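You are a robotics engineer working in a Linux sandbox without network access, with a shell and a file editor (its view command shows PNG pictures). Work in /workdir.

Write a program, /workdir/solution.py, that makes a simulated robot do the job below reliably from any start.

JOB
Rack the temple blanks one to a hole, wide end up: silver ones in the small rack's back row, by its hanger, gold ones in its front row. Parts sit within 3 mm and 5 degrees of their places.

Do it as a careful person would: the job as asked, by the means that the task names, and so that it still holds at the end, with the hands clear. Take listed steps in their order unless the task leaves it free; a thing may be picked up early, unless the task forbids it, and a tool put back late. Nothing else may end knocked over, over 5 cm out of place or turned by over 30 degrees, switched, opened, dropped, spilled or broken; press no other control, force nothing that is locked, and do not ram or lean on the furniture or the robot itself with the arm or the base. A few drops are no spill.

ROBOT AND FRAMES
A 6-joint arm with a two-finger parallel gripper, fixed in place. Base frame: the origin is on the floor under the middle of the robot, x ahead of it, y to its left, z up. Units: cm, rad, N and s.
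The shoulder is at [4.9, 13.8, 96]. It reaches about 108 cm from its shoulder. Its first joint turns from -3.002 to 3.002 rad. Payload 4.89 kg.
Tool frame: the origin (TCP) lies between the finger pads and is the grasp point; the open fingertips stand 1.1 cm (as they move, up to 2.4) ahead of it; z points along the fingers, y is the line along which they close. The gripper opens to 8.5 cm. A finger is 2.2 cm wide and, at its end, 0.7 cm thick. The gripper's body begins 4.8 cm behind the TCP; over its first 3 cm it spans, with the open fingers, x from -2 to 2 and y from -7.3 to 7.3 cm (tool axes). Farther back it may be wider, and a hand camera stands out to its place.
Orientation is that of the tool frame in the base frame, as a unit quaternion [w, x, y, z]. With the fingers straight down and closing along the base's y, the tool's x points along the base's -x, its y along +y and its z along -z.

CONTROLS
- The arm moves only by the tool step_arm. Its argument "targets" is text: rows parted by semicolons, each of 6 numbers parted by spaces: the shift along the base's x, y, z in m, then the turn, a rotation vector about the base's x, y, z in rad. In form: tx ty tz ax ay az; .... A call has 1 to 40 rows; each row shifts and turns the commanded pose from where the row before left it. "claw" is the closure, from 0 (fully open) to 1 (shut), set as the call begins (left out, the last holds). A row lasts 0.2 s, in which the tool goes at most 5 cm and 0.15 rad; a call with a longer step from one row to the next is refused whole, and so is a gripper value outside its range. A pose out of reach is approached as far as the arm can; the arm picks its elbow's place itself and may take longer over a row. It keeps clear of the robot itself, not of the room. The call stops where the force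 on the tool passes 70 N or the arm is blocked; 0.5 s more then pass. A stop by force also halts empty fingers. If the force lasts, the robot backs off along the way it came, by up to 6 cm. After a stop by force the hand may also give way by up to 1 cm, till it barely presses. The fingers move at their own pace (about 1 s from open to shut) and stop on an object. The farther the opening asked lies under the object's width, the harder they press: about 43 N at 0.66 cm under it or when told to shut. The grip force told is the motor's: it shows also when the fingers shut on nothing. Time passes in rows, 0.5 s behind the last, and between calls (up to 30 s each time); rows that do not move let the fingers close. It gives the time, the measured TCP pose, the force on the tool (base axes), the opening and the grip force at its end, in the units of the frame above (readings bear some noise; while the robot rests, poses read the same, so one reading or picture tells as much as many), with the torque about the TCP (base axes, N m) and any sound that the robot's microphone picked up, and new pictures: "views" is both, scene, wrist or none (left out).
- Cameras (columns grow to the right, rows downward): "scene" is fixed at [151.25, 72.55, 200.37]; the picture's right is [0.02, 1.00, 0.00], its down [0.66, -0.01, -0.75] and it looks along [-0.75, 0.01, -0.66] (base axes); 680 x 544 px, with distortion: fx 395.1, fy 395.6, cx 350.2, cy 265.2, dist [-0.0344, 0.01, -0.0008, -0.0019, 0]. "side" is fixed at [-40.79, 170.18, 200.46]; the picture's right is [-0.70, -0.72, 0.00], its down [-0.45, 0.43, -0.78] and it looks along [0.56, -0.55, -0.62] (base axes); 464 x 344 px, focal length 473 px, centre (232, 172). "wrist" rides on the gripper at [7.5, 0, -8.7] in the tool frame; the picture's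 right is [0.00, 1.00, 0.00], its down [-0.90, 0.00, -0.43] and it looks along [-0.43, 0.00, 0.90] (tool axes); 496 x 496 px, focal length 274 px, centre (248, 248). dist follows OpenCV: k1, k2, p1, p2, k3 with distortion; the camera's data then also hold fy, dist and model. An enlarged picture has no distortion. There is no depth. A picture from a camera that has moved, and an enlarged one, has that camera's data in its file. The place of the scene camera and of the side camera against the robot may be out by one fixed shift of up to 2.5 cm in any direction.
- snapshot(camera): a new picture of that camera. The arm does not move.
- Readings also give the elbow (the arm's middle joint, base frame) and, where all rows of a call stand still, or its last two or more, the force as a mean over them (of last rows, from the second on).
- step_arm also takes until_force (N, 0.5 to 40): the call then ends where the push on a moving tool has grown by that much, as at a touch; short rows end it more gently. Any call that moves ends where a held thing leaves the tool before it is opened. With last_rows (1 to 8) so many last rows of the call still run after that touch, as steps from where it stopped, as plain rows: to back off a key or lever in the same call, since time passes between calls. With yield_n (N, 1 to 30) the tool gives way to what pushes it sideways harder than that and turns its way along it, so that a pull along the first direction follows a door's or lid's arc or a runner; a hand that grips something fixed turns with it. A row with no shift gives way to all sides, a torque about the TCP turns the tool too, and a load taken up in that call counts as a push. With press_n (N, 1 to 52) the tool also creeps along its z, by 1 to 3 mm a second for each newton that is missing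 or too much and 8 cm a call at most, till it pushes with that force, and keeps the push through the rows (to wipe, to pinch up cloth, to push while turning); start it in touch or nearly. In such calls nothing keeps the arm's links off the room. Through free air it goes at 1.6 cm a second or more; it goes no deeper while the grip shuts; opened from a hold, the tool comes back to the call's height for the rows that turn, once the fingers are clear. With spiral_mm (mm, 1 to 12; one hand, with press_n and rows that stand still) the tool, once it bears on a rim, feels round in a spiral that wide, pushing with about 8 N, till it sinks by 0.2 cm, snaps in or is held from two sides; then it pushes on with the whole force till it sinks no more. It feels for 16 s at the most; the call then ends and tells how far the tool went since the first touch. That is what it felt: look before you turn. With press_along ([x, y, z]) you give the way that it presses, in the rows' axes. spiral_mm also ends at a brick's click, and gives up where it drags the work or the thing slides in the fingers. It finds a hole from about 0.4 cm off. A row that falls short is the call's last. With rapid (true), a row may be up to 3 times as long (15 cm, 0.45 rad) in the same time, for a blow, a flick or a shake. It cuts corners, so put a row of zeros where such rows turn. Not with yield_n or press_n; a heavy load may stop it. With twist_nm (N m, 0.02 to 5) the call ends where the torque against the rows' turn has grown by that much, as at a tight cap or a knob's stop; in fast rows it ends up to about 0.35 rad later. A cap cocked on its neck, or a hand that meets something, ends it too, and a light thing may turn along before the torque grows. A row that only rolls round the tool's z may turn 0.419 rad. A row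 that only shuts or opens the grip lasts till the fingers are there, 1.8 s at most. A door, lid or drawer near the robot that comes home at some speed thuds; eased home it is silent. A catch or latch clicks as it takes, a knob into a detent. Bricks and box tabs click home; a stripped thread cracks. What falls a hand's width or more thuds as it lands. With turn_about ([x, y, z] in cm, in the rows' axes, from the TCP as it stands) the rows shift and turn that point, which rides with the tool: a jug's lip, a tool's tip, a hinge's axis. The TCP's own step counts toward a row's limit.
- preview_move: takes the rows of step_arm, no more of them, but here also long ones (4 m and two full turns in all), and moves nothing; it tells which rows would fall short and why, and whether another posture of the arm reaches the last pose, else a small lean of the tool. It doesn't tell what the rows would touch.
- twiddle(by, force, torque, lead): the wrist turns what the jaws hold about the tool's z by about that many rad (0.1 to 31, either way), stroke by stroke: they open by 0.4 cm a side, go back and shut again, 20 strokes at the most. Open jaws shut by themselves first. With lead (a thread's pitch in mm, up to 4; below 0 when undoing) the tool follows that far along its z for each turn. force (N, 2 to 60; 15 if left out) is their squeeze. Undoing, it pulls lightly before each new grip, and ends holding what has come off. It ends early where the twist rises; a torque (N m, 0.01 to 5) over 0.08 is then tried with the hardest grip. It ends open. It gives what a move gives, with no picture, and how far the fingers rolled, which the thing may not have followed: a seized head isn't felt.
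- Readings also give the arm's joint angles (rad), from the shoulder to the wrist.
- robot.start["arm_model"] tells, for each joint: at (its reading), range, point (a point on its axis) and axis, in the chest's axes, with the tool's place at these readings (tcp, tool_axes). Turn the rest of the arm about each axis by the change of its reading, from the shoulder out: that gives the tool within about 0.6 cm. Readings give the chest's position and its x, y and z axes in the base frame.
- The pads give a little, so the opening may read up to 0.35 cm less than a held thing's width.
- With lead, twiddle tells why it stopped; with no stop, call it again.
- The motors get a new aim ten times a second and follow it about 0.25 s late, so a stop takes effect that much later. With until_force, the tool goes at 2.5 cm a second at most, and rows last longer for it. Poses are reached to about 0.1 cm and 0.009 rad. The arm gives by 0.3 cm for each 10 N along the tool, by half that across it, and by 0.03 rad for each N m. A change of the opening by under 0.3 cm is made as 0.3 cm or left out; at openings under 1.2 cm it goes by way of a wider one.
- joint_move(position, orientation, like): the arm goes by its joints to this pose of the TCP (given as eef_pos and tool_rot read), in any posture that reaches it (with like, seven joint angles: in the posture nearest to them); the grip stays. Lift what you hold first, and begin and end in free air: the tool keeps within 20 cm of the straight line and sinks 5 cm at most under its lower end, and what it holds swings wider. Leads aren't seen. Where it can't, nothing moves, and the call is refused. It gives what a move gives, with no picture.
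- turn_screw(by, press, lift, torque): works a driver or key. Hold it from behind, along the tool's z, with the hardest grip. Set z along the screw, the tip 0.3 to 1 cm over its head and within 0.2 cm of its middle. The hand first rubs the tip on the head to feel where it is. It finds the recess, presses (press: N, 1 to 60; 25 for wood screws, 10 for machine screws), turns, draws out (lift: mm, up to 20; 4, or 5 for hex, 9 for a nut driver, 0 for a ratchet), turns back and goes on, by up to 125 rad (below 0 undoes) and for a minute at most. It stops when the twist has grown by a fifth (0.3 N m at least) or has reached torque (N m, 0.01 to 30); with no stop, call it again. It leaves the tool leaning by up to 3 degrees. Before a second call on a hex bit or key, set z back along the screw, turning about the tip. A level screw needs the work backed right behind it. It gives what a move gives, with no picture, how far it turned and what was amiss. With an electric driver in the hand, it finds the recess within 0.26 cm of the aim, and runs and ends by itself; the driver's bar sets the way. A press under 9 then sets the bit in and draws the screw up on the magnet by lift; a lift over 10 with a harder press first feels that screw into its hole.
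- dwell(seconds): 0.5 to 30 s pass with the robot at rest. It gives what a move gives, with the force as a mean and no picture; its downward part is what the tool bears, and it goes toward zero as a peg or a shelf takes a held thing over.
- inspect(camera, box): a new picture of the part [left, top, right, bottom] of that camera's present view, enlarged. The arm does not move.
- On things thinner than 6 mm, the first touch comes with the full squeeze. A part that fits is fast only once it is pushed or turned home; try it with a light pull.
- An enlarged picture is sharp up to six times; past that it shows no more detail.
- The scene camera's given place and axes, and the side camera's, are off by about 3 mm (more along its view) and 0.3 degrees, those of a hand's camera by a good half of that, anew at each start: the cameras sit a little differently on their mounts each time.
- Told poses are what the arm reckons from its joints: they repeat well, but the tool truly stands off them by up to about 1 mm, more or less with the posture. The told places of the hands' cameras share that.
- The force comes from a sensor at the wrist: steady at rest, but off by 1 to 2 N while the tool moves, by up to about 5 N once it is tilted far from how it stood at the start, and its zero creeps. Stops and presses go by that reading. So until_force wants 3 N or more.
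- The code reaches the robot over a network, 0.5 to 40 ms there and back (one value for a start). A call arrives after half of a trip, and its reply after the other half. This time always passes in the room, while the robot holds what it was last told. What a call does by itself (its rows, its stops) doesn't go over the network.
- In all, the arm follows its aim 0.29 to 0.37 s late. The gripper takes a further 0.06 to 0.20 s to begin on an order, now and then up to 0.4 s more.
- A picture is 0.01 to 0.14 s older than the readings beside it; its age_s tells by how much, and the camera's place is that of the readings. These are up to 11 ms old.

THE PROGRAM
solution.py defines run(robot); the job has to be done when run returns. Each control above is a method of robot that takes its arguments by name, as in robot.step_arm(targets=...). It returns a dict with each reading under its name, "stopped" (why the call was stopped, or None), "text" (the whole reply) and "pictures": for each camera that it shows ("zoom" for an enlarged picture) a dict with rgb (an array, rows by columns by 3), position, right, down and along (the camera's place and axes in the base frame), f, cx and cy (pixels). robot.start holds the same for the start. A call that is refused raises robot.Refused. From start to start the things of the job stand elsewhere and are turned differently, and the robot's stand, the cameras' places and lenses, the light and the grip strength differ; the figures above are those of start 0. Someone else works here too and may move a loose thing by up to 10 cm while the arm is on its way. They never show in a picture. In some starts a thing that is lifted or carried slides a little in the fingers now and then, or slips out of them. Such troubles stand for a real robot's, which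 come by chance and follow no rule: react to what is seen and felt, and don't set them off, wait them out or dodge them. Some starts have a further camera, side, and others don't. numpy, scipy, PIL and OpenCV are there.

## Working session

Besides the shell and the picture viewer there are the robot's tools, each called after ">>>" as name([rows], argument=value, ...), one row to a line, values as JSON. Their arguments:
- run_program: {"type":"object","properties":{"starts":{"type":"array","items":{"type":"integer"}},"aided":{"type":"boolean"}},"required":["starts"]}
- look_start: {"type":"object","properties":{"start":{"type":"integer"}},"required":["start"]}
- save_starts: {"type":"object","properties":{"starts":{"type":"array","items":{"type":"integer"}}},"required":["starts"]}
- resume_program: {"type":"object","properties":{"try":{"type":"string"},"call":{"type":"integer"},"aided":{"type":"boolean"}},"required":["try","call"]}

Start 0 reads:
time: 0.0
eef_pos: [53.36, 17.2, 108.64]
tool_rot: [0.0, 0.0, 1.0, 0.0]
contact_force: [0.0, 0.0, 0.0]
wrist_torque: [0.0, 0.0, 0.0]
width: 8.53
gripper_force: 0.0
joint angles: [0.079, -0.005, 0.0, 1.721, 1.716, 1.571, 0.079]
elbow: [5.68, 0.71, 138.5]
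chest position: [-0.01, -0.01, 95.98]
chest axes: [[1.0, 0.0, 0.0], [0.0, 1.0, 0.0], [0.0, 0.0, 1.0]]
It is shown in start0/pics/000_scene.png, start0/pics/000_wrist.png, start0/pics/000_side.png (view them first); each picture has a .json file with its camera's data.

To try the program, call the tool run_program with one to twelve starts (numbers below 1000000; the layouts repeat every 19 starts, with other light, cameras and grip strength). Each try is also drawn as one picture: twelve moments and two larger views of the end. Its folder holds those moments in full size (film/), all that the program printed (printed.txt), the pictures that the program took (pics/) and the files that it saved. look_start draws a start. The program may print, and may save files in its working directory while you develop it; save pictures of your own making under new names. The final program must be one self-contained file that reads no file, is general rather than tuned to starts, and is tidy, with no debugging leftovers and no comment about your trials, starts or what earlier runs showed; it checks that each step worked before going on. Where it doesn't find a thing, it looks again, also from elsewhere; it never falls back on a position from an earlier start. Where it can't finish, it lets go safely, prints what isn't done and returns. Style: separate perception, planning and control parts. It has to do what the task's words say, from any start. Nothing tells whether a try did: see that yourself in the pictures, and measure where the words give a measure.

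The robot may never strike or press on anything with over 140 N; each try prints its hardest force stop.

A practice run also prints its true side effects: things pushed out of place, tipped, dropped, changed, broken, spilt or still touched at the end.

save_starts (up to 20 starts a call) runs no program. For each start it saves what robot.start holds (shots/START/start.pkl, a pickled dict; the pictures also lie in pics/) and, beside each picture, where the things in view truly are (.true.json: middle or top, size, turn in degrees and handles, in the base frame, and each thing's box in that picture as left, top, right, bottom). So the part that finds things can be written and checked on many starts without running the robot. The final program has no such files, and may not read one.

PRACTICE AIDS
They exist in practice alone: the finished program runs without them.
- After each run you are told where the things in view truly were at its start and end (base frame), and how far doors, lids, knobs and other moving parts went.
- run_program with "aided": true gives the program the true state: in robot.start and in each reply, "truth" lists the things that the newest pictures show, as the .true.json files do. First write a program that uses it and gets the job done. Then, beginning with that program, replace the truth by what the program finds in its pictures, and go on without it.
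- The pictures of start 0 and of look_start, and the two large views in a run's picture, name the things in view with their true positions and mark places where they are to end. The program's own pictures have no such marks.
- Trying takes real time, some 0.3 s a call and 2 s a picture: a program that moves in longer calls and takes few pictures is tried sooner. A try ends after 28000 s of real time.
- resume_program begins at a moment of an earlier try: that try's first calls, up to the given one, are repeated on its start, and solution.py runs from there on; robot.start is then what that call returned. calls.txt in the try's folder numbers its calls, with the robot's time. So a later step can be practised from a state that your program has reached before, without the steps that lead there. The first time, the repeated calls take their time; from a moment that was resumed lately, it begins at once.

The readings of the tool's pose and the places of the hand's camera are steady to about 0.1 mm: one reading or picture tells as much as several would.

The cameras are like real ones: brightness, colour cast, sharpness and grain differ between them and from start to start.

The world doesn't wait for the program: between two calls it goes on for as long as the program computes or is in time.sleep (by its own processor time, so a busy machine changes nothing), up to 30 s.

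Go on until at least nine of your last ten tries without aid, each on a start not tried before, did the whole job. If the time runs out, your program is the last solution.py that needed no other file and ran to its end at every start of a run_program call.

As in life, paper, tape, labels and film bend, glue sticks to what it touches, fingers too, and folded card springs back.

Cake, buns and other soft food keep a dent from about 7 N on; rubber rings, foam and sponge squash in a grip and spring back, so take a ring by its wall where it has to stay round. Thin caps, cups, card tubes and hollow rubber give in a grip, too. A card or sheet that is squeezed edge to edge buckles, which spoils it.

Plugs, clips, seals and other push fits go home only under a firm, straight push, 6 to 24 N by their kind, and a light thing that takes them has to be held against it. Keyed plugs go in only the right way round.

```bash
cd /workdir; ls -laR . | head -50; for f in start0/pics/*.json; do echo $f; cat $f; echo; done; nproc; python3 -V
```

```text
.:
total 16
drwxr-xr-x  4 agent agent 4096 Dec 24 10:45 .
drwxr-xr-x 22 root  root  4096 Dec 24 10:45 ..
drwxr-xr-x  2 agent agent 4096 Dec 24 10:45 pics
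drwxr-xr-x  3 agent agent 4096 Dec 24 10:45 start0

./pics:
total 8
drwxr-xr-x 2 agent agent 4096 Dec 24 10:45 .
drwxr-xr-x 4 agent agent 4096 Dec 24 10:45 ..

./start0:
total 12
drwxr-xr-x 3 agent agent 4096 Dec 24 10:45 .
drwxr-xr-x 4 agent agent 4096 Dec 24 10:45 ..
drwxr-xr-x 2 agent agent 4096 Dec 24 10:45 pics

./start0/pics:
total 1152
drwxr-xr-x 2 agent agent   4096 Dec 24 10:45 .
drwxr-xr-x 3 agent agent   4096 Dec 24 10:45 ..
-rw-r--r-- 1 agent agent    273 Jan  1  1970 000_scene.json
-rw-r--r-- 1 agent agent 550189 Jan  1  1970 000_scene.png
-rw-r--r-- 1 agent agent    196 Jan  1  1970 000_side.json
-rw-r--r-- 1 agent agent 264200 Jan  1  1970 000_side.png
-rw-r--r-- 1 agent agent    192 Jan  1  1970 000_wrist.json
-rw-r--r-- 1 agent agent 338113 Jan  1  1970 000_wrist.png
start0/pics/000_scene.json
{"position": [151.25, 72.55, 200.37], "right": [0.0177, 0.9998, 0.0], "down": [0.6569, -0.0117, -0.7539], "along": [-0.7538, 0.0134, -0.657], "f": 395.1, "cx": 350.2, "cy": 265.2, "fy": 395.6, "dist": [-0.0344, 0.01, -0.0008, -0.0019, 0], "model": "radial", "age_s": 0.129}
start0/pics/000_side.json
{"position": [-40.79, 170.18, 200.46], "right": [-0.6984, -0.7157, 0.0], "down": [-0.445, 0.4342, -0.7833], "along": [0.5606, -0.547, -0.6217], "f": 472.6, "cx": 232.0, "cy": 172.0, "age_s": 0.11}
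start0/pics/000_wrist.json
{"position": [45.85, 17.14, 117.46], "right": [0.0004, 1.0, 0.0005], "down": [0.9029, -0.0005, 0.4298], "along": [0.4298, 0.0003, -0.9029], "f": 274.0, "cx": 248.0, "cy": 248.0, "age_s": 0.13}
2
Python 3.13.15
```

View /workdir/start0/pics/000_scene.png

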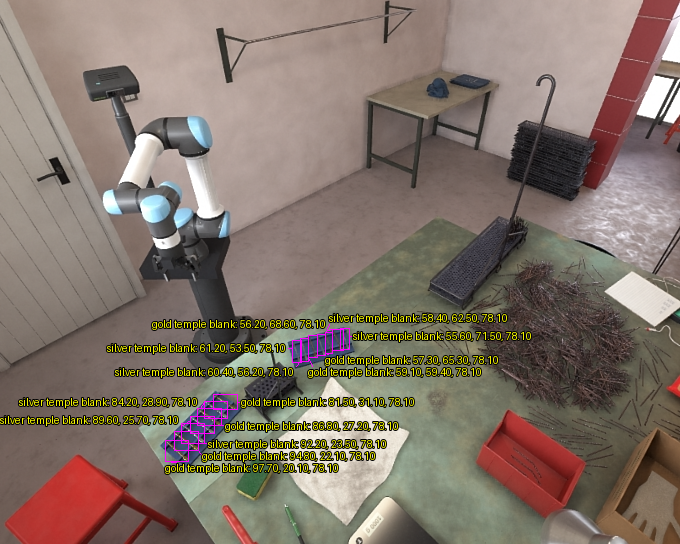

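View /workdir/start0/pics/000_wrist.png

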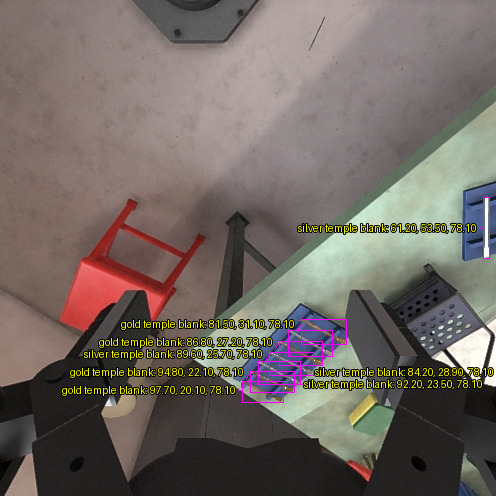

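View /workdir/start0/pics/000_side.png

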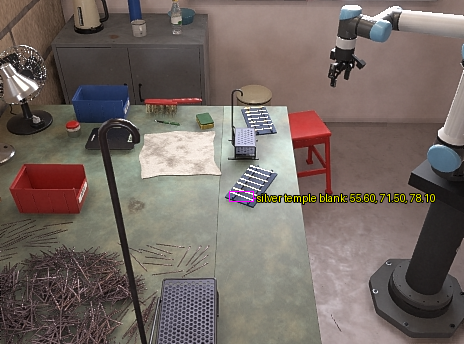

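>>> save_starts(starts=[0,1,2,3,4,5,6,7,8,9,10,11,12,13,14,15,16,17,18])

```text
shots/0: start.pkl, pics/000_scene.true.json, pics/000_wrist.true.json, pics/000_side.true.json
shots/1: start.pkl, pics/000_scene.true.json, pics/000_wrist.true.json, pics/000_side.true.json
shots/2: start.pkl, pics/000_scene.true.json, pics/000_wrist.true.json, pics/000_side.true.json
shots/3: start.pkl, pics/000_scene.true.json, pics/000_wrist.true.json, pics/000_side.true.json
shots/4: start.pkl, pics/000_scene.true.json, pics/000_wrist.true.json, pics/000_side.true.json
shots/5: start.pkl, pics/000_scene.true.json, pics/000_wrist.true.json, pics/000_side.true.json
shots/6: start.pkl, pics/000_scene.true.json, pics/000_wrist.true.json, pics/000_side.true.json
shots/7: start.pkl, pics/000_scene.true.json, pics/000_wrist.true.json, pics/000_side.true.json
shots/8: start.pkl, pics/000_scene.true.json, pics/000_wrist.true.json, pics/000_side.true.json
shots/9: start.pkl, pics/000_scene.true.json, pics/000_wrist.true.json, pics/000_side.true.json
shots/10: start.pkl, pics/000_scene.true.json, pics/000_wrist.true.json, pics/000_side.true.json
shots/11: start.pkl, pics/000_scene.true.json, pics/000_wrist.true.json, pics/000_side.true.json
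shots/12: start.pkl, pics/000_scene.true.json, pics/000_wrist.true.json, pics/000_side.true.json
shots/13: start.pkl, pics/000_scene.true.json, pics/000_wrist.true.json, pics/000_side.true.json
shots/14: start.pkl, pics/000_scene.true.json, pics/000_wrist.true.json, pics/000_side.true.json
shots/15: start.pkl, pics/000_scene.true.json, pics/000_wrist.true.json, pics/000_side.true.json
shots/16: start.pkl, pics/000_scene.true.json, pics/000_wrist.true.json, pics/000_side.true.json
shots/17: start.pkl, pics/000_scene.true.json, pics/000_wrist.true.json, pics/000_side.true.json
shots/18: start.pkl, pics/000_scene.true.json, pics/000_wrist.true.json, pics/000_side.true.json
```

```bash
cd /workdir; ls -la shots/0 shots/0/pics; python3 -c "
import json,pickle
for c in ['scene','wrist','side']:
    d=json.load(open(f'shots/0/pics/000_{c}.true.json'))
    print(c, type(d))
    if isinstance(d,dict):
        for k,v in d.items(): print(k,v)
    else:
        for x in d: print(x)
s=pickle.load(open('shots/0/start.pkl','rb'))
for k,v in s.items():
    if k=='pictures':
        for c,p in v.items(): print(c,{a:(b if a!='rgb' else b.shape) for a,b in p.items()})
    else: print(k,repr(v))
"
```

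```text
shots/0:
total 2288
drwxr-xr-x  3 agent agent    4096 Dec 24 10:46 .
drwxr-xr-x 21 agent agent    4096 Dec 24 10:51 ..
drwxr-xr-x  2 agent agent    4096 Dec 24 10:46 pics
-rw-r--r--  1 agent agent 2329824 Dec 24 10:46 start.pkl

shots/0/pics:
total 1160
drwxr-xr-x 2 agent agent   4096 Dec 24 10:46 .
drwxr-xr-x 3 agent agent   4096 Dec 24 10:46 ..
-rw-r--r-- 1 agent agent    273 Jan  1  1970 000_scene.json
-rw-r--r-- 1 agent agent 538091 Jan  1  1970 000_scene.png
-rw-r--r-- 1 agent agent   2421 Jan  1  1970 000_scene.true.json
-rw-r--r-- 1 agent agent    196 Jan  1  1970 000_side.json
-rw-r--r-- 1 agent agent 262504 Jan  1  1970 000_side.png
-rw-r--r-- 1 agent agent   2044 Jan  1  1970 000_side.true.json
-rw-r--r-- 1 agent agent    192 Jan  1  1970 000_wrist.json
-rw-r--r-- 1 agent agent 345876 Jan  1  1970 000_wrist.png
-rw-r--r-- 1 agent agent   2247 Jan  1  1970 000_wrist.true.json
scene <class 'dict'>
time_s 0.0
things [{'name': 'silver temple blank', 'centre': [55.6, 71.5, 78.1], 'size': [0.8, 0.3, 10.4], 'yaw': -74.0, 'tilt': 90, 'foot_top_z': [77.9, 78.2], 'box': [340, 328, 349, 349]}, {'name': 'gold temple blank', 'centre': [56.2, 68.6, 78.1], 'size': [0.8, 0.3, 10.4], 'yaw': -70.0, 'tilt': 90, 'foot_top_z': [77.9, 78.2], 'box': [332, 329, 343, 350]}, {'name': 'gold temple blank', 'centre': [57.3, 65.3, 78.1], 'size': [0.8, 0.3, 10.4], 'yaw': -74.0, 'tilt': 90, 'foot_top_z': [77.9, 78.2], 'box': [325, 332, 332, 353]}, {'name': 'silver temple blank', 'centre': [58.4, 62.5, 78.1], 'size': [0.8, 0.3, 10.4], 'yaw': -72.0, 'tilt': 90, 'foot_top_z': [77.9, 78.2], 'box': [317, 334, 325, 355]}, {'name': 'gold temple blank', 'centre': [59.1, 59.4, 78.1], 'size': [0.8, 0.3, 10.4], 'yaw': -72.0, 'tilt': 90, 'foot_top_z': [77.9, 78.2], 'box': [308, 335, 317, 357]}, {'name':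 'silver temple blank', 'centre': [60.4, 56.2, 78.1], 'size': [0.8, 0.3, 10.4], 'yaw': -74.0, 'tilt': 90, 'foot_top_z': [77.9, 78.2], 'box': [300, 338, 308, 361]}, {'name': 'silver temple blank', 'centre': [61.2, 53.5, 78.1], 'size': [0.8, 0.3, 10.4], 'yaw': -70.0, 'tilt': 90, 'foot_top_z': [77.9, 78.2], 'box': [292, 340, 301, 362]}, {'name': 'gold temple blank', 'centre': [81.5, 31.1, 78.1], 'size': [0.8, 0.3, 10.4], 'yaw': -32.0, 'tilt': 90, 'foot_top_z': [77.9, 78.2], 'box': [213, 394, 237, 409]}, {'name': 'silver temple blank', 'centre': [84.2, 28.9, 78.1], 'size': [0.8, 0.3, 10.4], 'yaw': -35.0, 'tilt': 90, 'foot_top_z': [77.9, 78.2], 'box': [204, 401, 227, 418]}, {'name': 'gold temple blank', 'centre': [86.8, 27.2, 78.1], 'size': [0.8, 0.3, 10.4], 'yaw': -34.0, 'tilt': 90, 'foot_top_z': [77.9, 78.2], 'box': [197, 408, 221, 425]}, {'name': 'silver temple blank', 'centre': [89.6, 25.7, 78.1], 'size': [0.8, 0.3, 10.4], 'yaw': -33.0, 'tilt': 90, 'foot_top_z': [77.9, 78.2], 'box': [190, 416, 214, 433]}, {'name': 'silver temple blank', 'centre': [92.2, 23.5, 78.1], 'size': [0.8, 0.3, 10.4], 'yaw': -35.0, 'tilt': 90, 'foot_top_z': [77.9, 78.2], 'box': [181, 423, 204, 443]}, {'name': 'gold temple blank', 'centre': [94.8, 22.1, 78.1], 'size': [0.8, 0.3, 10.4], 'yaw': -32.0, 'tilt': 90, 'foot_top_z': [77.9, 78.2], 'box': [174, 431, 198, 450]}, {'name': 'gold temple blank', 'centre': [97.7, 20.1, 78.1], 'size': [0.8, 0.3, 10.4], 'yaw': -35.0, 'tilt': 90, 'foot_top_z': [77.9, 78.2], 'box': [165, 440, 188, 461]}]
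wrist <class 'dict'>
time_s 0.0
things [{'name': 'silver temple blank', 'centre': [55.6, 71.5, 78.1], 'size': [0.8, 0.3, 10.4], 'yaw': -74.0, 'tilt': 90, 'foot_top_z': [77.9, 78.2]}, {'name': 'gold temple blank', 'centre': [56.2, 68.6, 78.1], 'size': [0.8, 0.3, 10.4], 'yaw': -70.0, 'tilt': 90, 'foot_top_z': [77.9, 78.2]}, {'name': 'gold temple blank', 'centre': [57.3, 65.3, 78.1], 'size': [0.8, 0.3, 10.4], 'yaw': -74.0, 'tilt': 90, 'foot_top_z': [77.9, 78.2]}, {'name': 'silver temple blank', 'centre': [58.4, 62.5, 78.1], 'size': [0.8, 0.3, 10.4], 'yaw': -72.0, 'tilt': 90, 'foot_top_z': [77.9, 78.2]}, {'name': 'gold temple blank', 'centre': [59.1, 59.4, 78.1], 'size': [0.8, 0.3, 10.4], 'yaw': -72.0, 'tilt': 90, 'foot_top_z': [77.9, 78.2]}, {'name': 'silver temple blank', 'centre': [60.4, 56.2, 78.1], 'size': [0.8, 0.3, 10.4], 'yaw': -74.0, 'tilt': 90, 'foot_top_z': [77.9, 78.2]}, {'name': 'silver temple blank', 'centre': [61.2, 53.5, 78.1], 'size': [0.8, 0.3, 10.4], 'yaw': -70.0, 'tilt': 90, 'foot_top_z': [77.9, 78.2], 'box': [483, 197, 489, 258]}, {'name': 'gold temple blank', 'centre': [81.5, 31.1, 78.1], 'size': [0.8, 0.3, 10.4], 'yaw': -32.0, 'tilt': 90, 'foot_top_z': [77.9, 78.2], 'box': [301, 319, 346, 344]}, {'name': 'silver temple blank', 'centre': [84.2, 28.9, 78.1], 'size': [0.8, 0.3, 10.4], 'yaw': -35.0, 'tilt': 90, 'foot_top_z': [77.9, 78.2], 'box': [288, 330, 332, 356]}, {'name': 'gold temple blank', 'centre': [86.8, 27.2, 78.1], 'size': [0.8, 0.3, 10.4], 'yaw': -34.0, 'tilt': 90, 'foot_top_z': [77.9, 78.2], 'box': [279, 341, 322, 365]}, {'name': 'silver temple blank', 'centre': [89.6, 25.7, 78.1], 'size': [0.8, 0.3, 10.4], 'yaw': -33.0, 'tilt': 90, 'foot_top_z': [77.9, 78.2], 'box': [269, 352, 313, 375]}, {'name': 'silver temple blank', 'centre': [92.2, 23.5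, 78.1], 'size': [0.8, 0.3, 10.4], 'yaw': -35.0, 'tilt': 90, 'foot_top_z': [77.9, 78.2], 'box': [258, 361, 300, 384]}, {'name': 'gold temple blank', 'centre': [94.8, 22.1, 78.1], 'size': [0.8, 0.3, 10.4], 'yaw': -32.0, 'tilt': 90, 'foot_top_z': [77.9, 78.2], 'box': [250, 371, 294, 392]}, {'name': 'gold temple blank', 'centre': [97.7, 20.1, 78.1], 'size': [0.8, 0.3, 10.4], 'yaw': -35.0, 'tilt': 90, 'foot_top_z': [77.9, 78.2], 'box': [242, 381, 283, 402]}]
side <class 'dict'>
time_s 0.0
things [{'name': 'silver temple blank', 'centre': [55.6, 71.5, 78.1], 'size': [0.8, 0.3, 10.4], 'yaw': -74.0, 'tilt': 90, 'foot_top_z': [77.9, 78.2], 'box': [229, 191, 253, 201]}, {'name': 'gold temple blank', 'centre': [56.2, 68.6, 78.1], 'size': [0.8, 0.3, 10.4], 'yaw': -70.0, 'tilt': 90, 'foot_top_z': [77.9, 78.2]}, {'name': 'gold temple blank', 'centre': [57.3, 65.3, 78.1], 'size': [0.8, 0.3, 10.4], 'yaw': -74.0, 'tilt': 90, 'foot_top_z': [77.9, 78.2]}, {'name': 'silver temple blank', 'centre': [58.4, 62.5, 78.1], 'size': [0.8, 0.3, 10.4], 'yaw': -72.0, 'tilt': 90, 'foot_top_z': [77.9, 78.2]}, {'name': 'gold temple blank', 'centre': [59.1, 59.4, 78.1], 'size': [0.8, 0.3, 10.4], 'yaw': -72.0, 'tilt': 90, 'foot_top_z': [77.9, 78.2]}, {'name': 'silver temple blank', 'centre': [60.4, 56.2, 78.1], 'size': [0.8, 0.3, 10.4], 'yaw': -74.0, 'tilt': 90, 'foot_top_z': [77.9, 78.2]}, {'name': 'silver temple blank', 'centre': [61.2, 53.5, 78.1], 'size': [0.8, 0.3, 10.4], 'yaw': -70.0, 'tilt': 90, 'foot_top_z': [77.9, 78.2]}, {'name': 'gold temple blank', 'centre': [81.5, 31.1, 78.1], 'size': [0.8, 0.3, 10.4], 'yaw': -32.0, 'tilt': 90, 'foot_top_z': [77.9, 78.2]}, {'name': 'silver temple blank', 'centre': [84.2, 28.9, 78.1], 'size': [0.8, 0.3, 10.4], 'yaw': -35.0, 'tilt': 90, 'foot_top_z': [77.9, 78.2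]}, {'name': 'gold temple blank', 'centre': [86.8, 27.2, 78.1], 'size': [0.8, 0.3, 10.4], 'yaw': -34.0, 'tilt': 90, 'foot_top_z': [77.9, 78.2]}, {'name': 'silver temple blank', 'centre': [89.6, 25.7, 78.1], 'size': [0.8, 0.3, 10.4], 'yaw': -33.0, 'tilt': 90, 'foot_top_z': [77.9, 78.2]}, {'name': 'silver temple blank', 'centre': [92.2, 23.5, 78.1], 'size': [0.8, 0.3, 10.4], 'yaw': -35.0, 'tilt': 90, 'foot_top_z': [77.9, 78.2]}, {'name': 'gold temple blank', 'centre': [94.8, 22.1, 78.1], 'size': [0.8, 0.3, 10.4], 'yaw': -32.0, 'tilt': 90, 'foot_top_z': [77.9, 78.2]}, {'name': 'gold temple blank', 'centre': [97.7, 20.1, 78.1], 'size': [0.8, 0.3, 10.4], 'yaw': -35.0, 'tilt': 90, 'foot_top_z': [77.9, 78.2]}]
stopped None
text 'time: 0.0\neef_pos: [53.36, 17.2, 108.64]\ntool_rot: [0.0, 0.0, 1.0, 0.0]\ncontact_force: [0.0, 0.0, 0.0]\nwrist_torque: [0.0, 0.0, 0.0]\nwidth: 8.53\ngripper_force: 0.0\njoint angles: [0.079, -0.005, 0.0, 1.721, 1.716, 1.571, 0.079]\nelbow: [5.68, 0.71, 138.5]\nchest position: [-0.01, -0.01, 95.98]\nchest axes: [[1.0, 0.0, 0.0], [0.0, 1.0, 0.0], [0.0, 0.0, 1.0]]'
time 0.0
eef_pos [53.36, 17.2, 108.64]
tool_rot [0.0, 0.0, 1.0, 0.0]
contact_force [0.0, 0.0, 0.0]
wrist_torque [0.0, 0.0, 0.0]
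width 8.53
gripper_force 0.0
joint angles [0.079, -0.005, 0.0, 1.721, 1.716, 1.571, 0.079]
elbow [5.68, 0.71, 138.5]
chest position [-0.01, -0.01, 95.98]
chest axes [[1.0, 0.0, 0.0], [0.0, 1.0, 0.0], [0.0, 0.0, 1.0]]
scene {'position': array([151.25,  72.55, 200.37]), 'right': array([0.0177, 0.9998, 0.    ]), 'down': array([ 0.6569, -0.0117, -0.7539]), 'along': array([-0.7538,  0.0134, -0.657 ]), 'f': 395.1, 'cx': 350.2, 'cy': 265.2, 'fy': 395.6, 'dist': array([-0.0344,  0.01  , -0.0008, -0.0019,  0.    ]), 'model': 'radial', 'age_s': 0.129, 'rgb': (544, 680, 3)}
wrist {'position': array([ 45.85,  17.14, 117.46]), 'right': array([4.e-04, 1.e+00, 5.e-04]), 'down': array([ 9.029e-01, -5.000e-04,  4.298e-01]), 'along': array([ 4.298e-01,  3.000e-04, -9.029e-01]), 'f': 274.0, 'cx': 248.0, 'cy': 248.0, 'age_s': 0.13, 'rgb': (496, 496, 3)}
side {'position': array([-40.79, 170.18, 200.46]), 'right': array([-0.6984, -0.7157,  0.    ]), 'down': array([-0.445 ,  0.4342, -0.7833]), 'along': array([ 0.5606, -0.547 , -0.6217]), 'f': 472.6, 'cx': 232.0, 'cy': 172.0, 'age_s': 0.11, 'rgb': (344, 464, 3)}
arm_model {'at': [0.07906, -0.00524, 0.0, 1.72107, 1.71566, 1.57062, 0.07871], 'range': [[-2.96706, 2.96706], [-1.65806, 1.95477], [0.0, 0.0], [0.03491, 2.86234], [-1.15192, 4.76475], [-2.96706, 2.96706], [-3.05433, 3.05433]], 'point': [[6.0, 0.0, 0.0], [4.91, 13.76, 0.0], [4.91, 13.76, 0.0], [5.72, 0.68, 42.5], [44.39, 3.74, 36.83], [43.39, 16.4, 36.83], [53.35, 17.19, 26.83]], 'axis': [[0.0, 0.0, 1.0], [-0.0789, 0.9969, 0.0], [0.0, 0.0, 0.0], [-0.0789, 0.9969, 0.0], [0.0789, -0.9969, 0.0], [-0.9969, -0.0789, 0.0002], [-0.0002, 0.0001, -1.0]], 'slides': [False, False, False, False, False, False, False], 'tcp': [53.35, 17.19, 12.63], 'tool_axes': [[-1.0, -0.0002, 0.0002], [-0.0002, 1.0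, 0.0001], [-0.0002, 0.0001, -1.0]]}
```

>>> look_start(start=1)

```text
time: 0.0
eef_pos: [20.64, 42.03, 110.49]
tool_rot: [0.0, 0.0, 1.0, 0.0]
contact_force: [0.0, 0.0, 0.0]
wrist_torque: [0.0, 0.0, 0.0]
width: 8.52
gripper_force: 0.0
joint angles: [0.93, -0.157, 0.0, 1.812, 1.655, 1.571, 0.93]
elbow: [1.49, -4.9, 137.99]
chest position: [-0.01, 0.01, 95.99]
chest axes: [[1.0, 0.0, 0.0], [0.0, 1.0, 0.0], [0.0, 0.0, 1.0]]
pictures: runs/002_start1/pics/000_scene.png, runs/002_start1/pics/000_wrist.png, runs/002_start1/pics/000_side.png
```

```bash
cd /workdir; mkdir -p tmp; python3 -c "
from PIL import Image
ims=[Image.open(f'shots/{i}/pics/000_scene.png') for i in range(19)]
print([im.size for im in ims])
for k in range(0,19,6):
    W=Image.new('RGB',(680*3,544*2))
    for j,im in enumerate(ims[k:k+6]): W.paste(im,((j%3)*680,(j//3)*544))
    W.save(f'tmp/m{k}.png')
"
python3 -c "
import pickle,json,numpy as np
for i in range(19):
    s=pickle.load(open(f'shots/{i}/start.pkl','rb'))
    t=json.load(open(f'shots/{i}/pics/000_scene.true.json'))['things']
    c=np.array([x['centre'] for x in t])
    print(i,s['eef_pos'],[k for k in s if k in('scene','side','wrist')],s['scene']['position'],s['scene']['f'],len(t),sum('gold' in x['name'] for x in t),set(x['name'] for x in t),c.min(0),c.max(0),set(tuple(x['size']) for x in t), s['chest position'])
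"

```

```text
[(680, 544), (680, 544), (680, 544), (680, 544), (680, 544), (680, 544), (680, 544), (680, 544), (680, 544), (680, 544), (680, 544), (680, 544), (680, 544), (680, 544), (680, 544), (680, 544), (680, 544), (680, 544), (680, 544)]Traceback (most recent call last):
  File "<string>", line 7, in <module>
    print(i,s['eef_pos'],[k for k in s if k in('scene','side','wrist')],s['scene']['position'],s['scene']['f'],len(t),sum('gold' in x['name'] for x in t),set(x['name'] for x in t),c.min(0),c.max(0),set(tuple(x['size']) for x in t), s['chest position'])
                                                                        ~^^^^^^^^^
KeyError: 'scene'
```

View /workdir/tmp/m0.png

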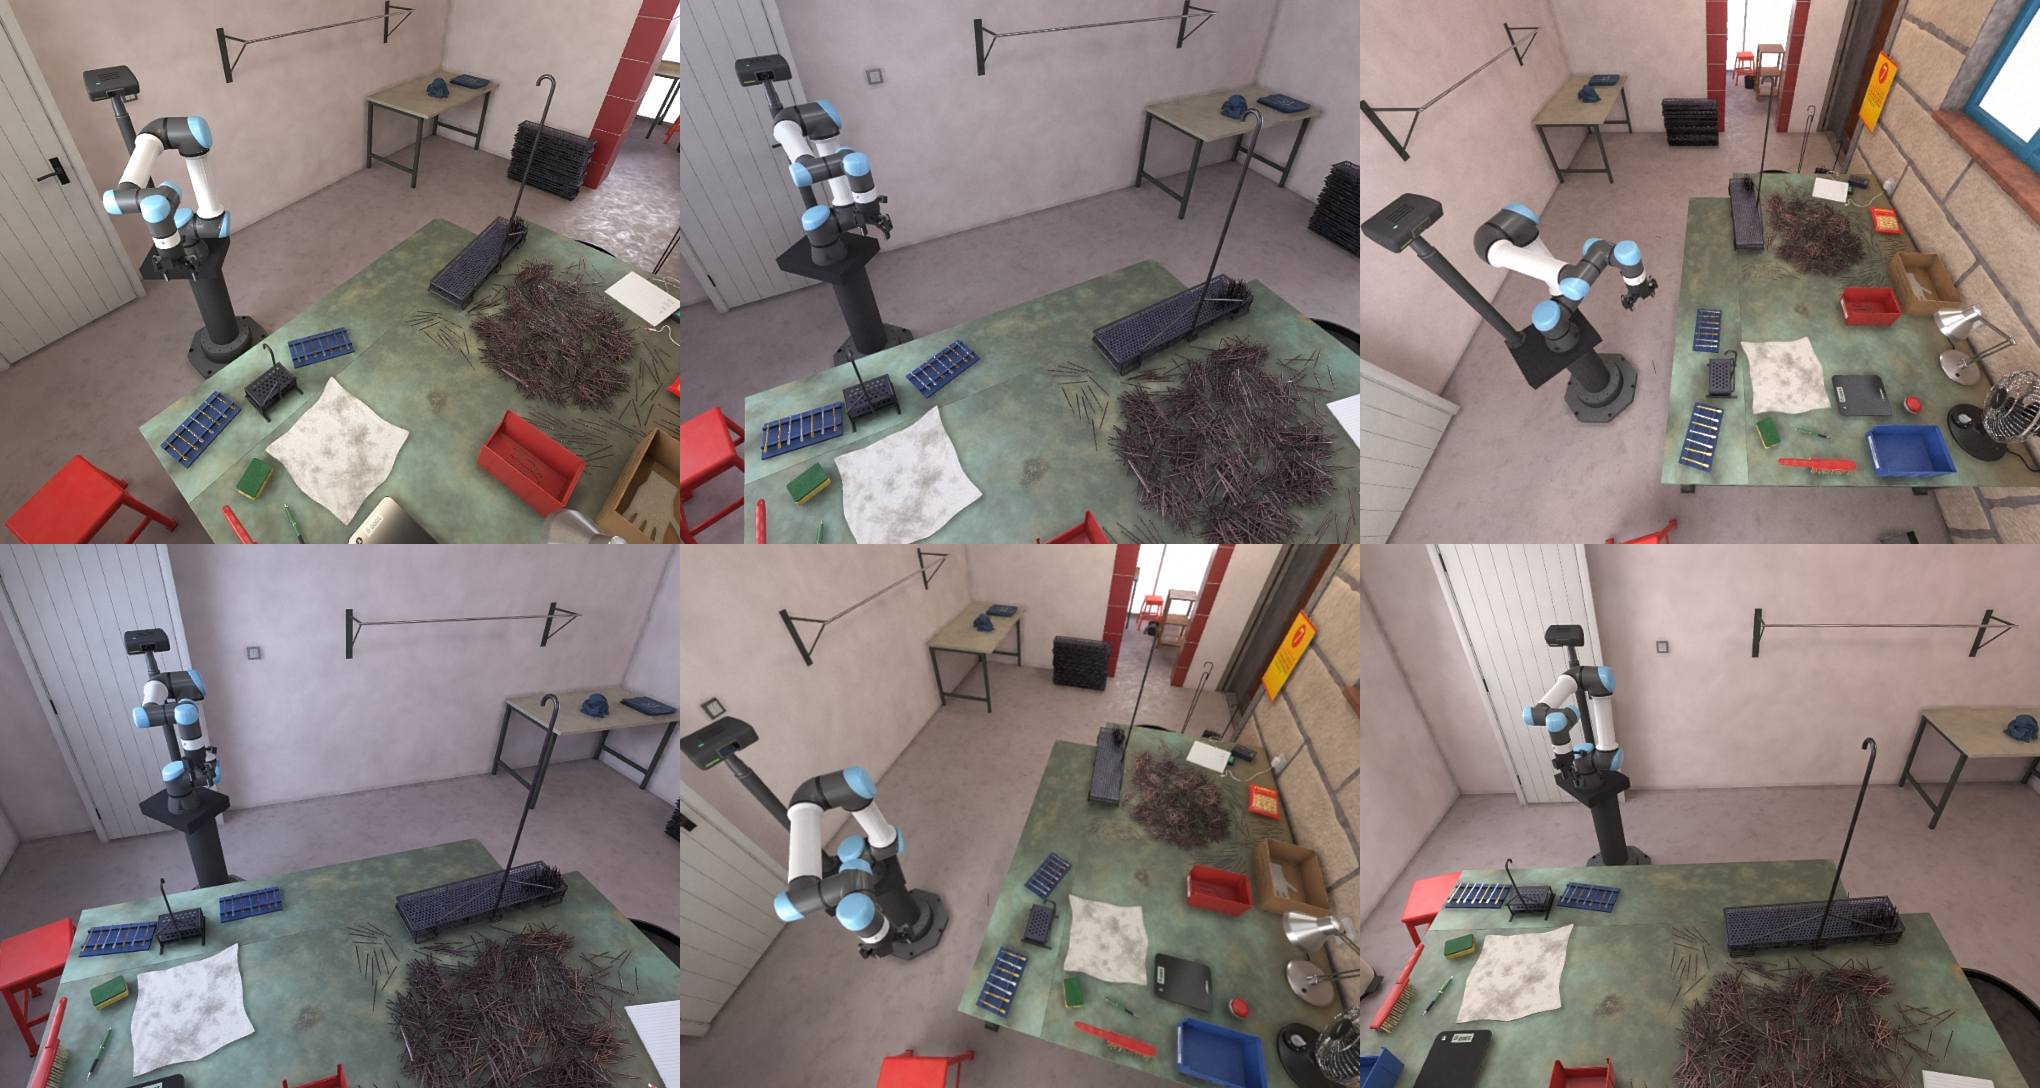

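```bash
cd /workdir; python3 -c "
import pickle,json,numpy as np
for i in range(19):
    s=pickle.load(open(f'shots/{i}/start.pkl','rb'))
    t=json.load(open(f'shots/{i}/pics/000_scene.true.json'))['things']
    c=np.array([x['centre'] for x in t])
    p=s['pictures']
    print(i,s['eef_pos'],list(p),p['scene']['position'],p['scene']['f'],p['wrist']['f'],len(t),sum('gold' in x['name'] for x in t),len(set(x['name'] for x in t)),c[0],c[-1],set(tuple(x['size']) for x in t), s['chest position'][2])
"

```

```text
0 [53.36, 17.2, 108.64] ['scene', 'wrist', 'side'] [151.25  72.55 200.37] 395.1 274.0 14 7 2 [55.6 71.5 78.1] [97.7 20.1 78.1] {(0.8, 0.3, 10.4)} 95.98
1 [20.64, 42.03, 110.49] ['scene', 'wrist', 'side'] [125.06 135.85 202.11] 440.1 274.0 14 7 2 [34.5 79.9 78.1] [84.8 38.1 78.1] {(0.8, 0.3, 10.4)} 95.99
2 [37.66, 29.79, 113.34] ['scene', 'wrist', 'side'] [104.52   3.28 213.83] 311.1 274.0 15 7 3 [42.8 60.2 78.1] [48.9 53.  77. ] {(0.8, 0.3, 10.4), (23.0, 12.4, 2.0)} 96.0
3 [22.65, 38.72, 114.77] ['scene', 'wrist', 'side'] [114.85 155.34 198.82] 412.4 274.0 14 7 2 [30.7 75.9 78.1] [79.3 31.8 78.1] {(0.8, 0.3, 10.4)} 96.0
4 [61.97, 8.24, 114.26] ['scene', 'wrist', 'side'] [108.08  29.31 216.01] 320.6 274.0 11 5 2 [44.1 83.2 78.1] [84.4 27.1 78.1] {(0.8, 0.3, 10.4)} 95.99
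5 [33.32, 36.48, 111.55] ['scene', 'wrist', 'side'] [ 96.46 176.31 207.95] 394.0 274.0 14 7 2 [47.4 74.7 78.1] [90.3 25.  78.1] {(0.8, 0.3, 10.4)} 96.0
6 [5.26, 51.22, 107.27] ['scene', 'wrist', 'side'] [101.41   4.01 197.42] 320.9 274.0 15 7 3 [30.8 69.1 78.1] [35.1 60.7 77. ] {(0.8, 0.3, 10.4), (23.0, 12.4, 2.0)} 95.99
7 [47.5, 37.56, 109.08] ['scene', 'wrist', 'side'] [ 97.89 177.37 195.15] 407.0 274.0 16 7 4 [32.3 66.5 78.1] [69.8 27.3 77. ] {(0.8, 0.3, 10.4), (23.0, 12.4, 2.0), (15.2, 13.5, 30.5)} 96.0
8 [57.22, 29.27, 108.78] ['scene', 'wrist', 'side'] [-58.98 141.19 211.12] 558.9 274.0 16 7 4 [47.6 69.2 78.1] [87.4 30.9 77. ] {(0.8, 0.3, 10.4), (23.0, 12.4, 2.0), (15.2, 13.5, 30.5)} 95.99
9 [43.27, 38.15, 110.43] ['scene', 'wrist', 'side'] [ 29.8  200.99 196.67] 435.1 274.0 16 7 4 [38.6 66.1 78.1] [41.6 57.2 77. ] {(0.8, 0.3, 10.4), (23.0, 12.4, 2.0), (15.2, 13.5, 30.5)} 95.99
10 [56.34, 14.82, 106.27] ['scene', 'wrist', 'side'] [135.09 100.31 207.8 ] 454.7 274.0 16 7 4 [41.1 64.9 78.1] [83.8 27.5 77. ] {(0.8, 0.3, 10.4), (23.0, 12.4, 2.0), (15.2, 13.5, 30.5)} 96.0
11 [20.07, 53.88, 110.08] ['scene', 'wrist', 'side'] [ 67.75  14.67 231.52] 329.1 274.0 11 5 2 [52.3 71.5 78.1] [91.7 31.  78.1] {(0.8, 0.3, 10.4)} 96.0
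12 [25.9, 52.53, 112.61] ['scene', 'wrist', 'side'] [111.67 129.04 222.77] 445.1 274.0 15 7 3 [36.  71.6 78.1] [41.8 64.1 77. ] {(0.8, 0.3, 10.4), (23.0, 12.4, 2.0)} 96.0
13 [61.76, 9.2, 107.44] ['scene', 'wrist', 'side'] [-53.14 112.57 232.2 ] 472.0 274.0 16 7 4 [37.7 60.2 78.1] [67.7 43.7 91.2] {(0.8, 0.3, 10.4), (23.0, 12.4, 2.0), (15.2, 13.5, 30.5)} 96.02
14 [43.27, 24.21, 105.33] ['scene', 'wrist', 'side'] [128.97  31.81 202.49] 338.9 274.0 16 7 4 [36.7 63.1 78.1] [44.7 58.1 77. ] {(0.8, 0.3, 10.4), (23.0, 12.4, 2.0), (15.2, 13.5, 30.5)} 95.97
15 [49.71, 31.91, 108.65] ['scene', 'wrist', 'side'] [128.97  90.99 212.73] 430.4 274.0 16 7 4 [32.7 63.3 78.1] [75.2 25.2 77. ] {(0.8, 0.3, 10.4), (23.0, 12.4, 2.0), (15.2, 13.5, 30.5)} 96.0
16 [6.66, 50.8, 110.16] ['scene', 'wrist', 'side'] [143.93 -12.91 202.76] 438.3 274.0 14 7 2 [32.3 61.1 78.1] [80.  18.4 78.1] {(0.8, 0.3, 10.4)} 95.98
17 [11.99, 54.75, 114.26] ['scene', 'wrist', 'side'] [-86.42 125.12 201.81] 471.5 274.0 14 7 2 [43.4 79.9 78.1] [88.8 35.  78.1] {(0.8, 0.3, 10.4)} 96.02
18 [46.01, 30.47, 106.79] ['scene', 'wrist', 'side'] [-40.12 158.17 221.91] 481.2 274.0 16 7 4 [31.4 63.4 78.1] [39.7 58.9 77. ] {(0.8, 0.3, 10.4), (23.0, 12.4, 2.0), (15.2, 13.5, 30.5)} 95.99
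```

View /workdir/tmp/m6.png

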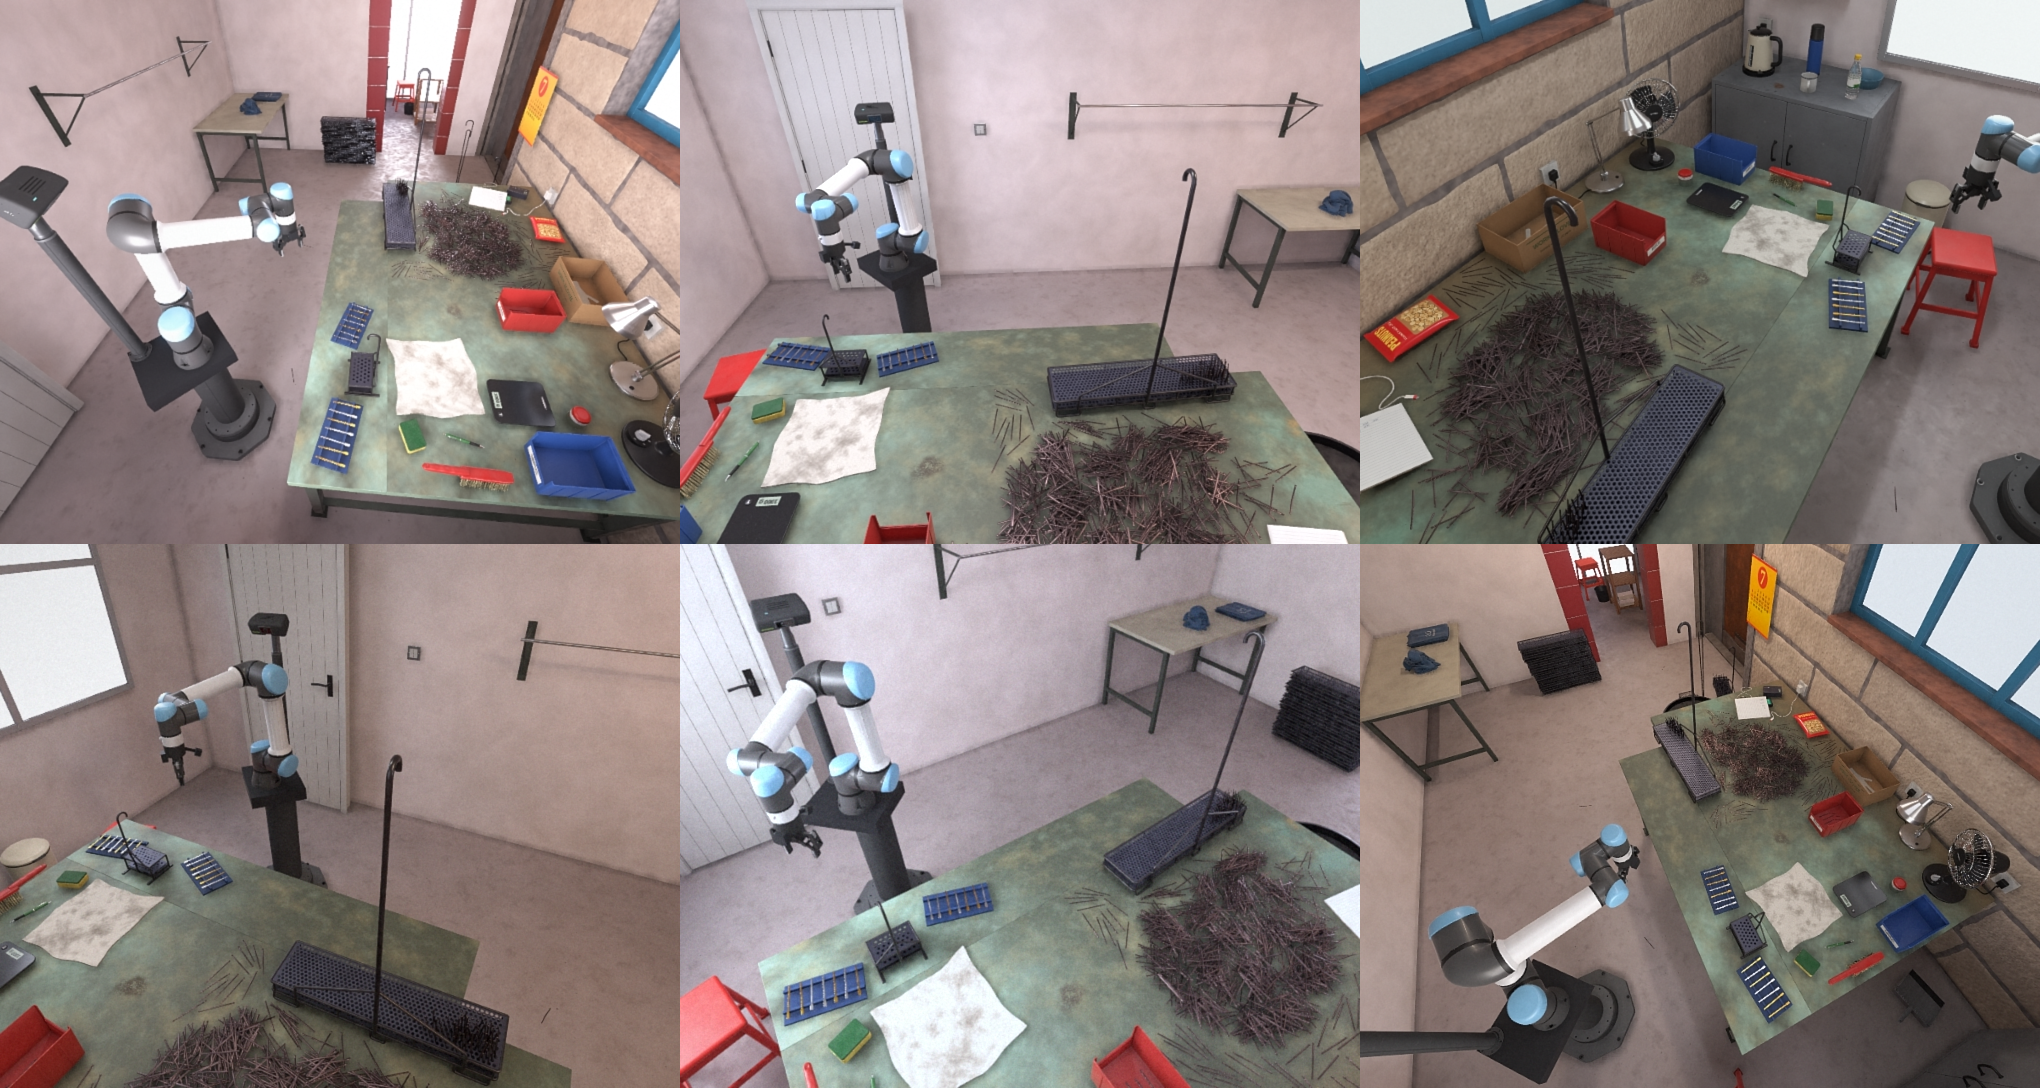

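```bash
cd /workdir; python3 -c "
import pickle,json,numpy as np
for i in range(19):
  seen=set()
  for c in ['scene','wrist','side']:
    t=json.load(open(f'shots/{i}/pics/000_{c}.true.json'))['things']
    for x in t:
        if 'temple blank' not in x['name'] or x['size'][2]!=10.4:
            k=str(x['centre'])
            if k not in seen: print(i,c,x)
            seen.add(k)
  print(i,len(t))
"

```

```text
0 14
1 14
2 scene {'name': 'ribbed board', 'centre': [48.9, 53.0, 77.0], 'size': [23.0, 12.4, 2.0], 'yaw': -49.0, 'tilt': 0, 'foot_top_z': [76.0, 78.0], 'box': [332, 308, 362, 353]}
2 15
3 14
4 11
5 14
6 scene {'name': 'ribbed board', 'centre': [35.1, 60.7, 77.0], 'size': [23.0, 12.4, 2.0], 'yaw': -62.0, 'tilt': 0, 'foot_top_z': [76.0, 78.0], 'box': [331, 302, 374, 350]}
6 15
7 scene {'name': 'small coating rack', 'centre': [60.6, 50.7, 91.2], 'size': [15.2, 13.5, 30.5], 'yaw': -45.0, 'tilt': 0, 'foot_top_z': [76.0, 106.5], 'box': [138, 314, 192, 386]}
7 scene {'name': 'ribbed board', 'centre': [69.8, 27.3, 77.0], 'size': [23.0, 12.4, 2.0], 'yaw': -58.0, 'tilt': 0, 'foot_top_z': [76.0, 78.0], 'box': [82, 342, 151, 371]}
7 16
8 scene {'name': 'small coating rack', 'centre': [78.3, 54.3, 91.2], 'size': [15.2, 13.5, 30.5], 'yaw': -45.0, 'tilt': 0, 'foot_top_z': [76.0, 106.5], 'box': [465, 185, 513, 275]}
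8 scene {'name': 'ribbed board', 'centre': [87.4, 30.9, 77.0], 'size': [23.0, 12.4, 2.0], 'yaw': -50.0, 'tilt': 0, 'foot_top_z': [76.0, 78.0], 'box': [512, 211, 561, 254]}
8 16
9 scene {'name': 'small coating rack', 'centre': [64.2, 47.2, 91.2], 'size': [15.2, 13.5, 30.5], 'yaw': -45.0, 'tilt': 0, 'foot_top_z': [76.0, 106.5], 'box': [116, 268, 174, 342]}
9 scene {'name': 'ribbed board', 'centre': [41.6, 57.2, 77.0], 'size': [23.0, 12.4, 2.0], 'yaw': -70.0, 'tilt': 0, 'foot_top_z': [76.0, 78.0], 'box': [180, 308, 233, 352]}
9 16
10 scene {'name': 'small coating rack', 'centre': [67.7, 43.7, 91.2], 'size': [15.2, 13.5, 30.5], 'yaw': -45.0, 'tilt': 0, 'foot_top_z': [76.0, 106.5], 'box': [185, 357, 248, 440]}
10 scene {'name': 'ribbed board', 'centre': [83.8, 27.5, 77.0], 'size': [23.0, 12.4, 2.0], 'yaw': -58.0, 'tilt': 0, 'foot_top_z': [76.0, 78.0], 'box': [102, 418, 188, 484]}
10 16
11 11
12 scene {'name': 'ribbed board', 'centre': [41.8, 64.1, 77.0], 'size': [23.0, 12.4, 2.0], 'yaw': -51.0, 'tilt': 0, 'foot_top_z': [76.0, 78.0], 'box': [215, 342, 283, 389]}
12 15
13 scene {'name': 'ribbed board', 'centre': [80.1, 24.7, 77.0], 'size': [23.0, 12.4, 2.0], 'yaw': -55.0, 'tilt': 0, 'foot_top_z': [76.0, 78.0], 'box': [504, 162, 558, 205]}
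13 scene {'name': 'small coating rack', 'centre': [67.7, 43.7, 91.2], 'size': [15.2, 13.5, 30.5], 'yaw': -45.0, 'tilt': 0, 'foot_top_z': [76.0, 106.5], 'box': [472, 150, 520, 227]}
13 16
14 scene {'name': 'small coating rack', 'centre': [64.2, 40.1, 91.2], 'size': [15.2, 13.5, 30.5], 'yaw': -45.0, 'tilt': 0, 'foot_top_z': [76.0, 106.5], 'box': [293, 336, 341, 401]}
14 scene {'name': 'ribbed board', 'centre': [44.7, 58.1, 77.0], 'size': [23.0, 12.4, 2.0], 'yaw': -31.0, 'tilt': 0, 'foot_top_z': [76.0, 78.0], 'box': [325, 304, 364, 352]}
14 16
15 scene {'name': 'small coating rack', 'centre': [64.2, 47.2, 91.2], 'size': [15.2, 13.5, 30.5], 'yaw': -45.0, 'tilt': 0, 'foot_top_z': [76.0, 106.5], 'box': [207, 363, 269, 438]}
15 scene {'name': 'ribbed board', 'centre': [75.2, 25.2, 77.0], 'size': [23.0, 12.4, 2.0], 'yaw': -31.0, 'tilt': 0, 'foot_top_z': [76.0, 78.0], 'box': [119, 396, 204, 475]}
15 16
16 14
17 14
18 scene {'name': 'small coating rack', 'centre': [60.6, 43.7, 91.2], 'size': [15.2, 13.5, 30.5], 'yaw': -45.0, 'tilt': 0, 'foot_top_z': [76.0, 106.5], 'box': [343, 81, 377, 155]}
18 scene {'name': 'ribbed board', 'centre': [39.7, 58.9, 77.0], 'size': [23.0, 12.4, 2.0], 'yaw': -27.0, 'tilt': 0, 'foot_top_z': [76.0, 78.0], 'box': [348, 161, 399, 213]}
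18 16
```

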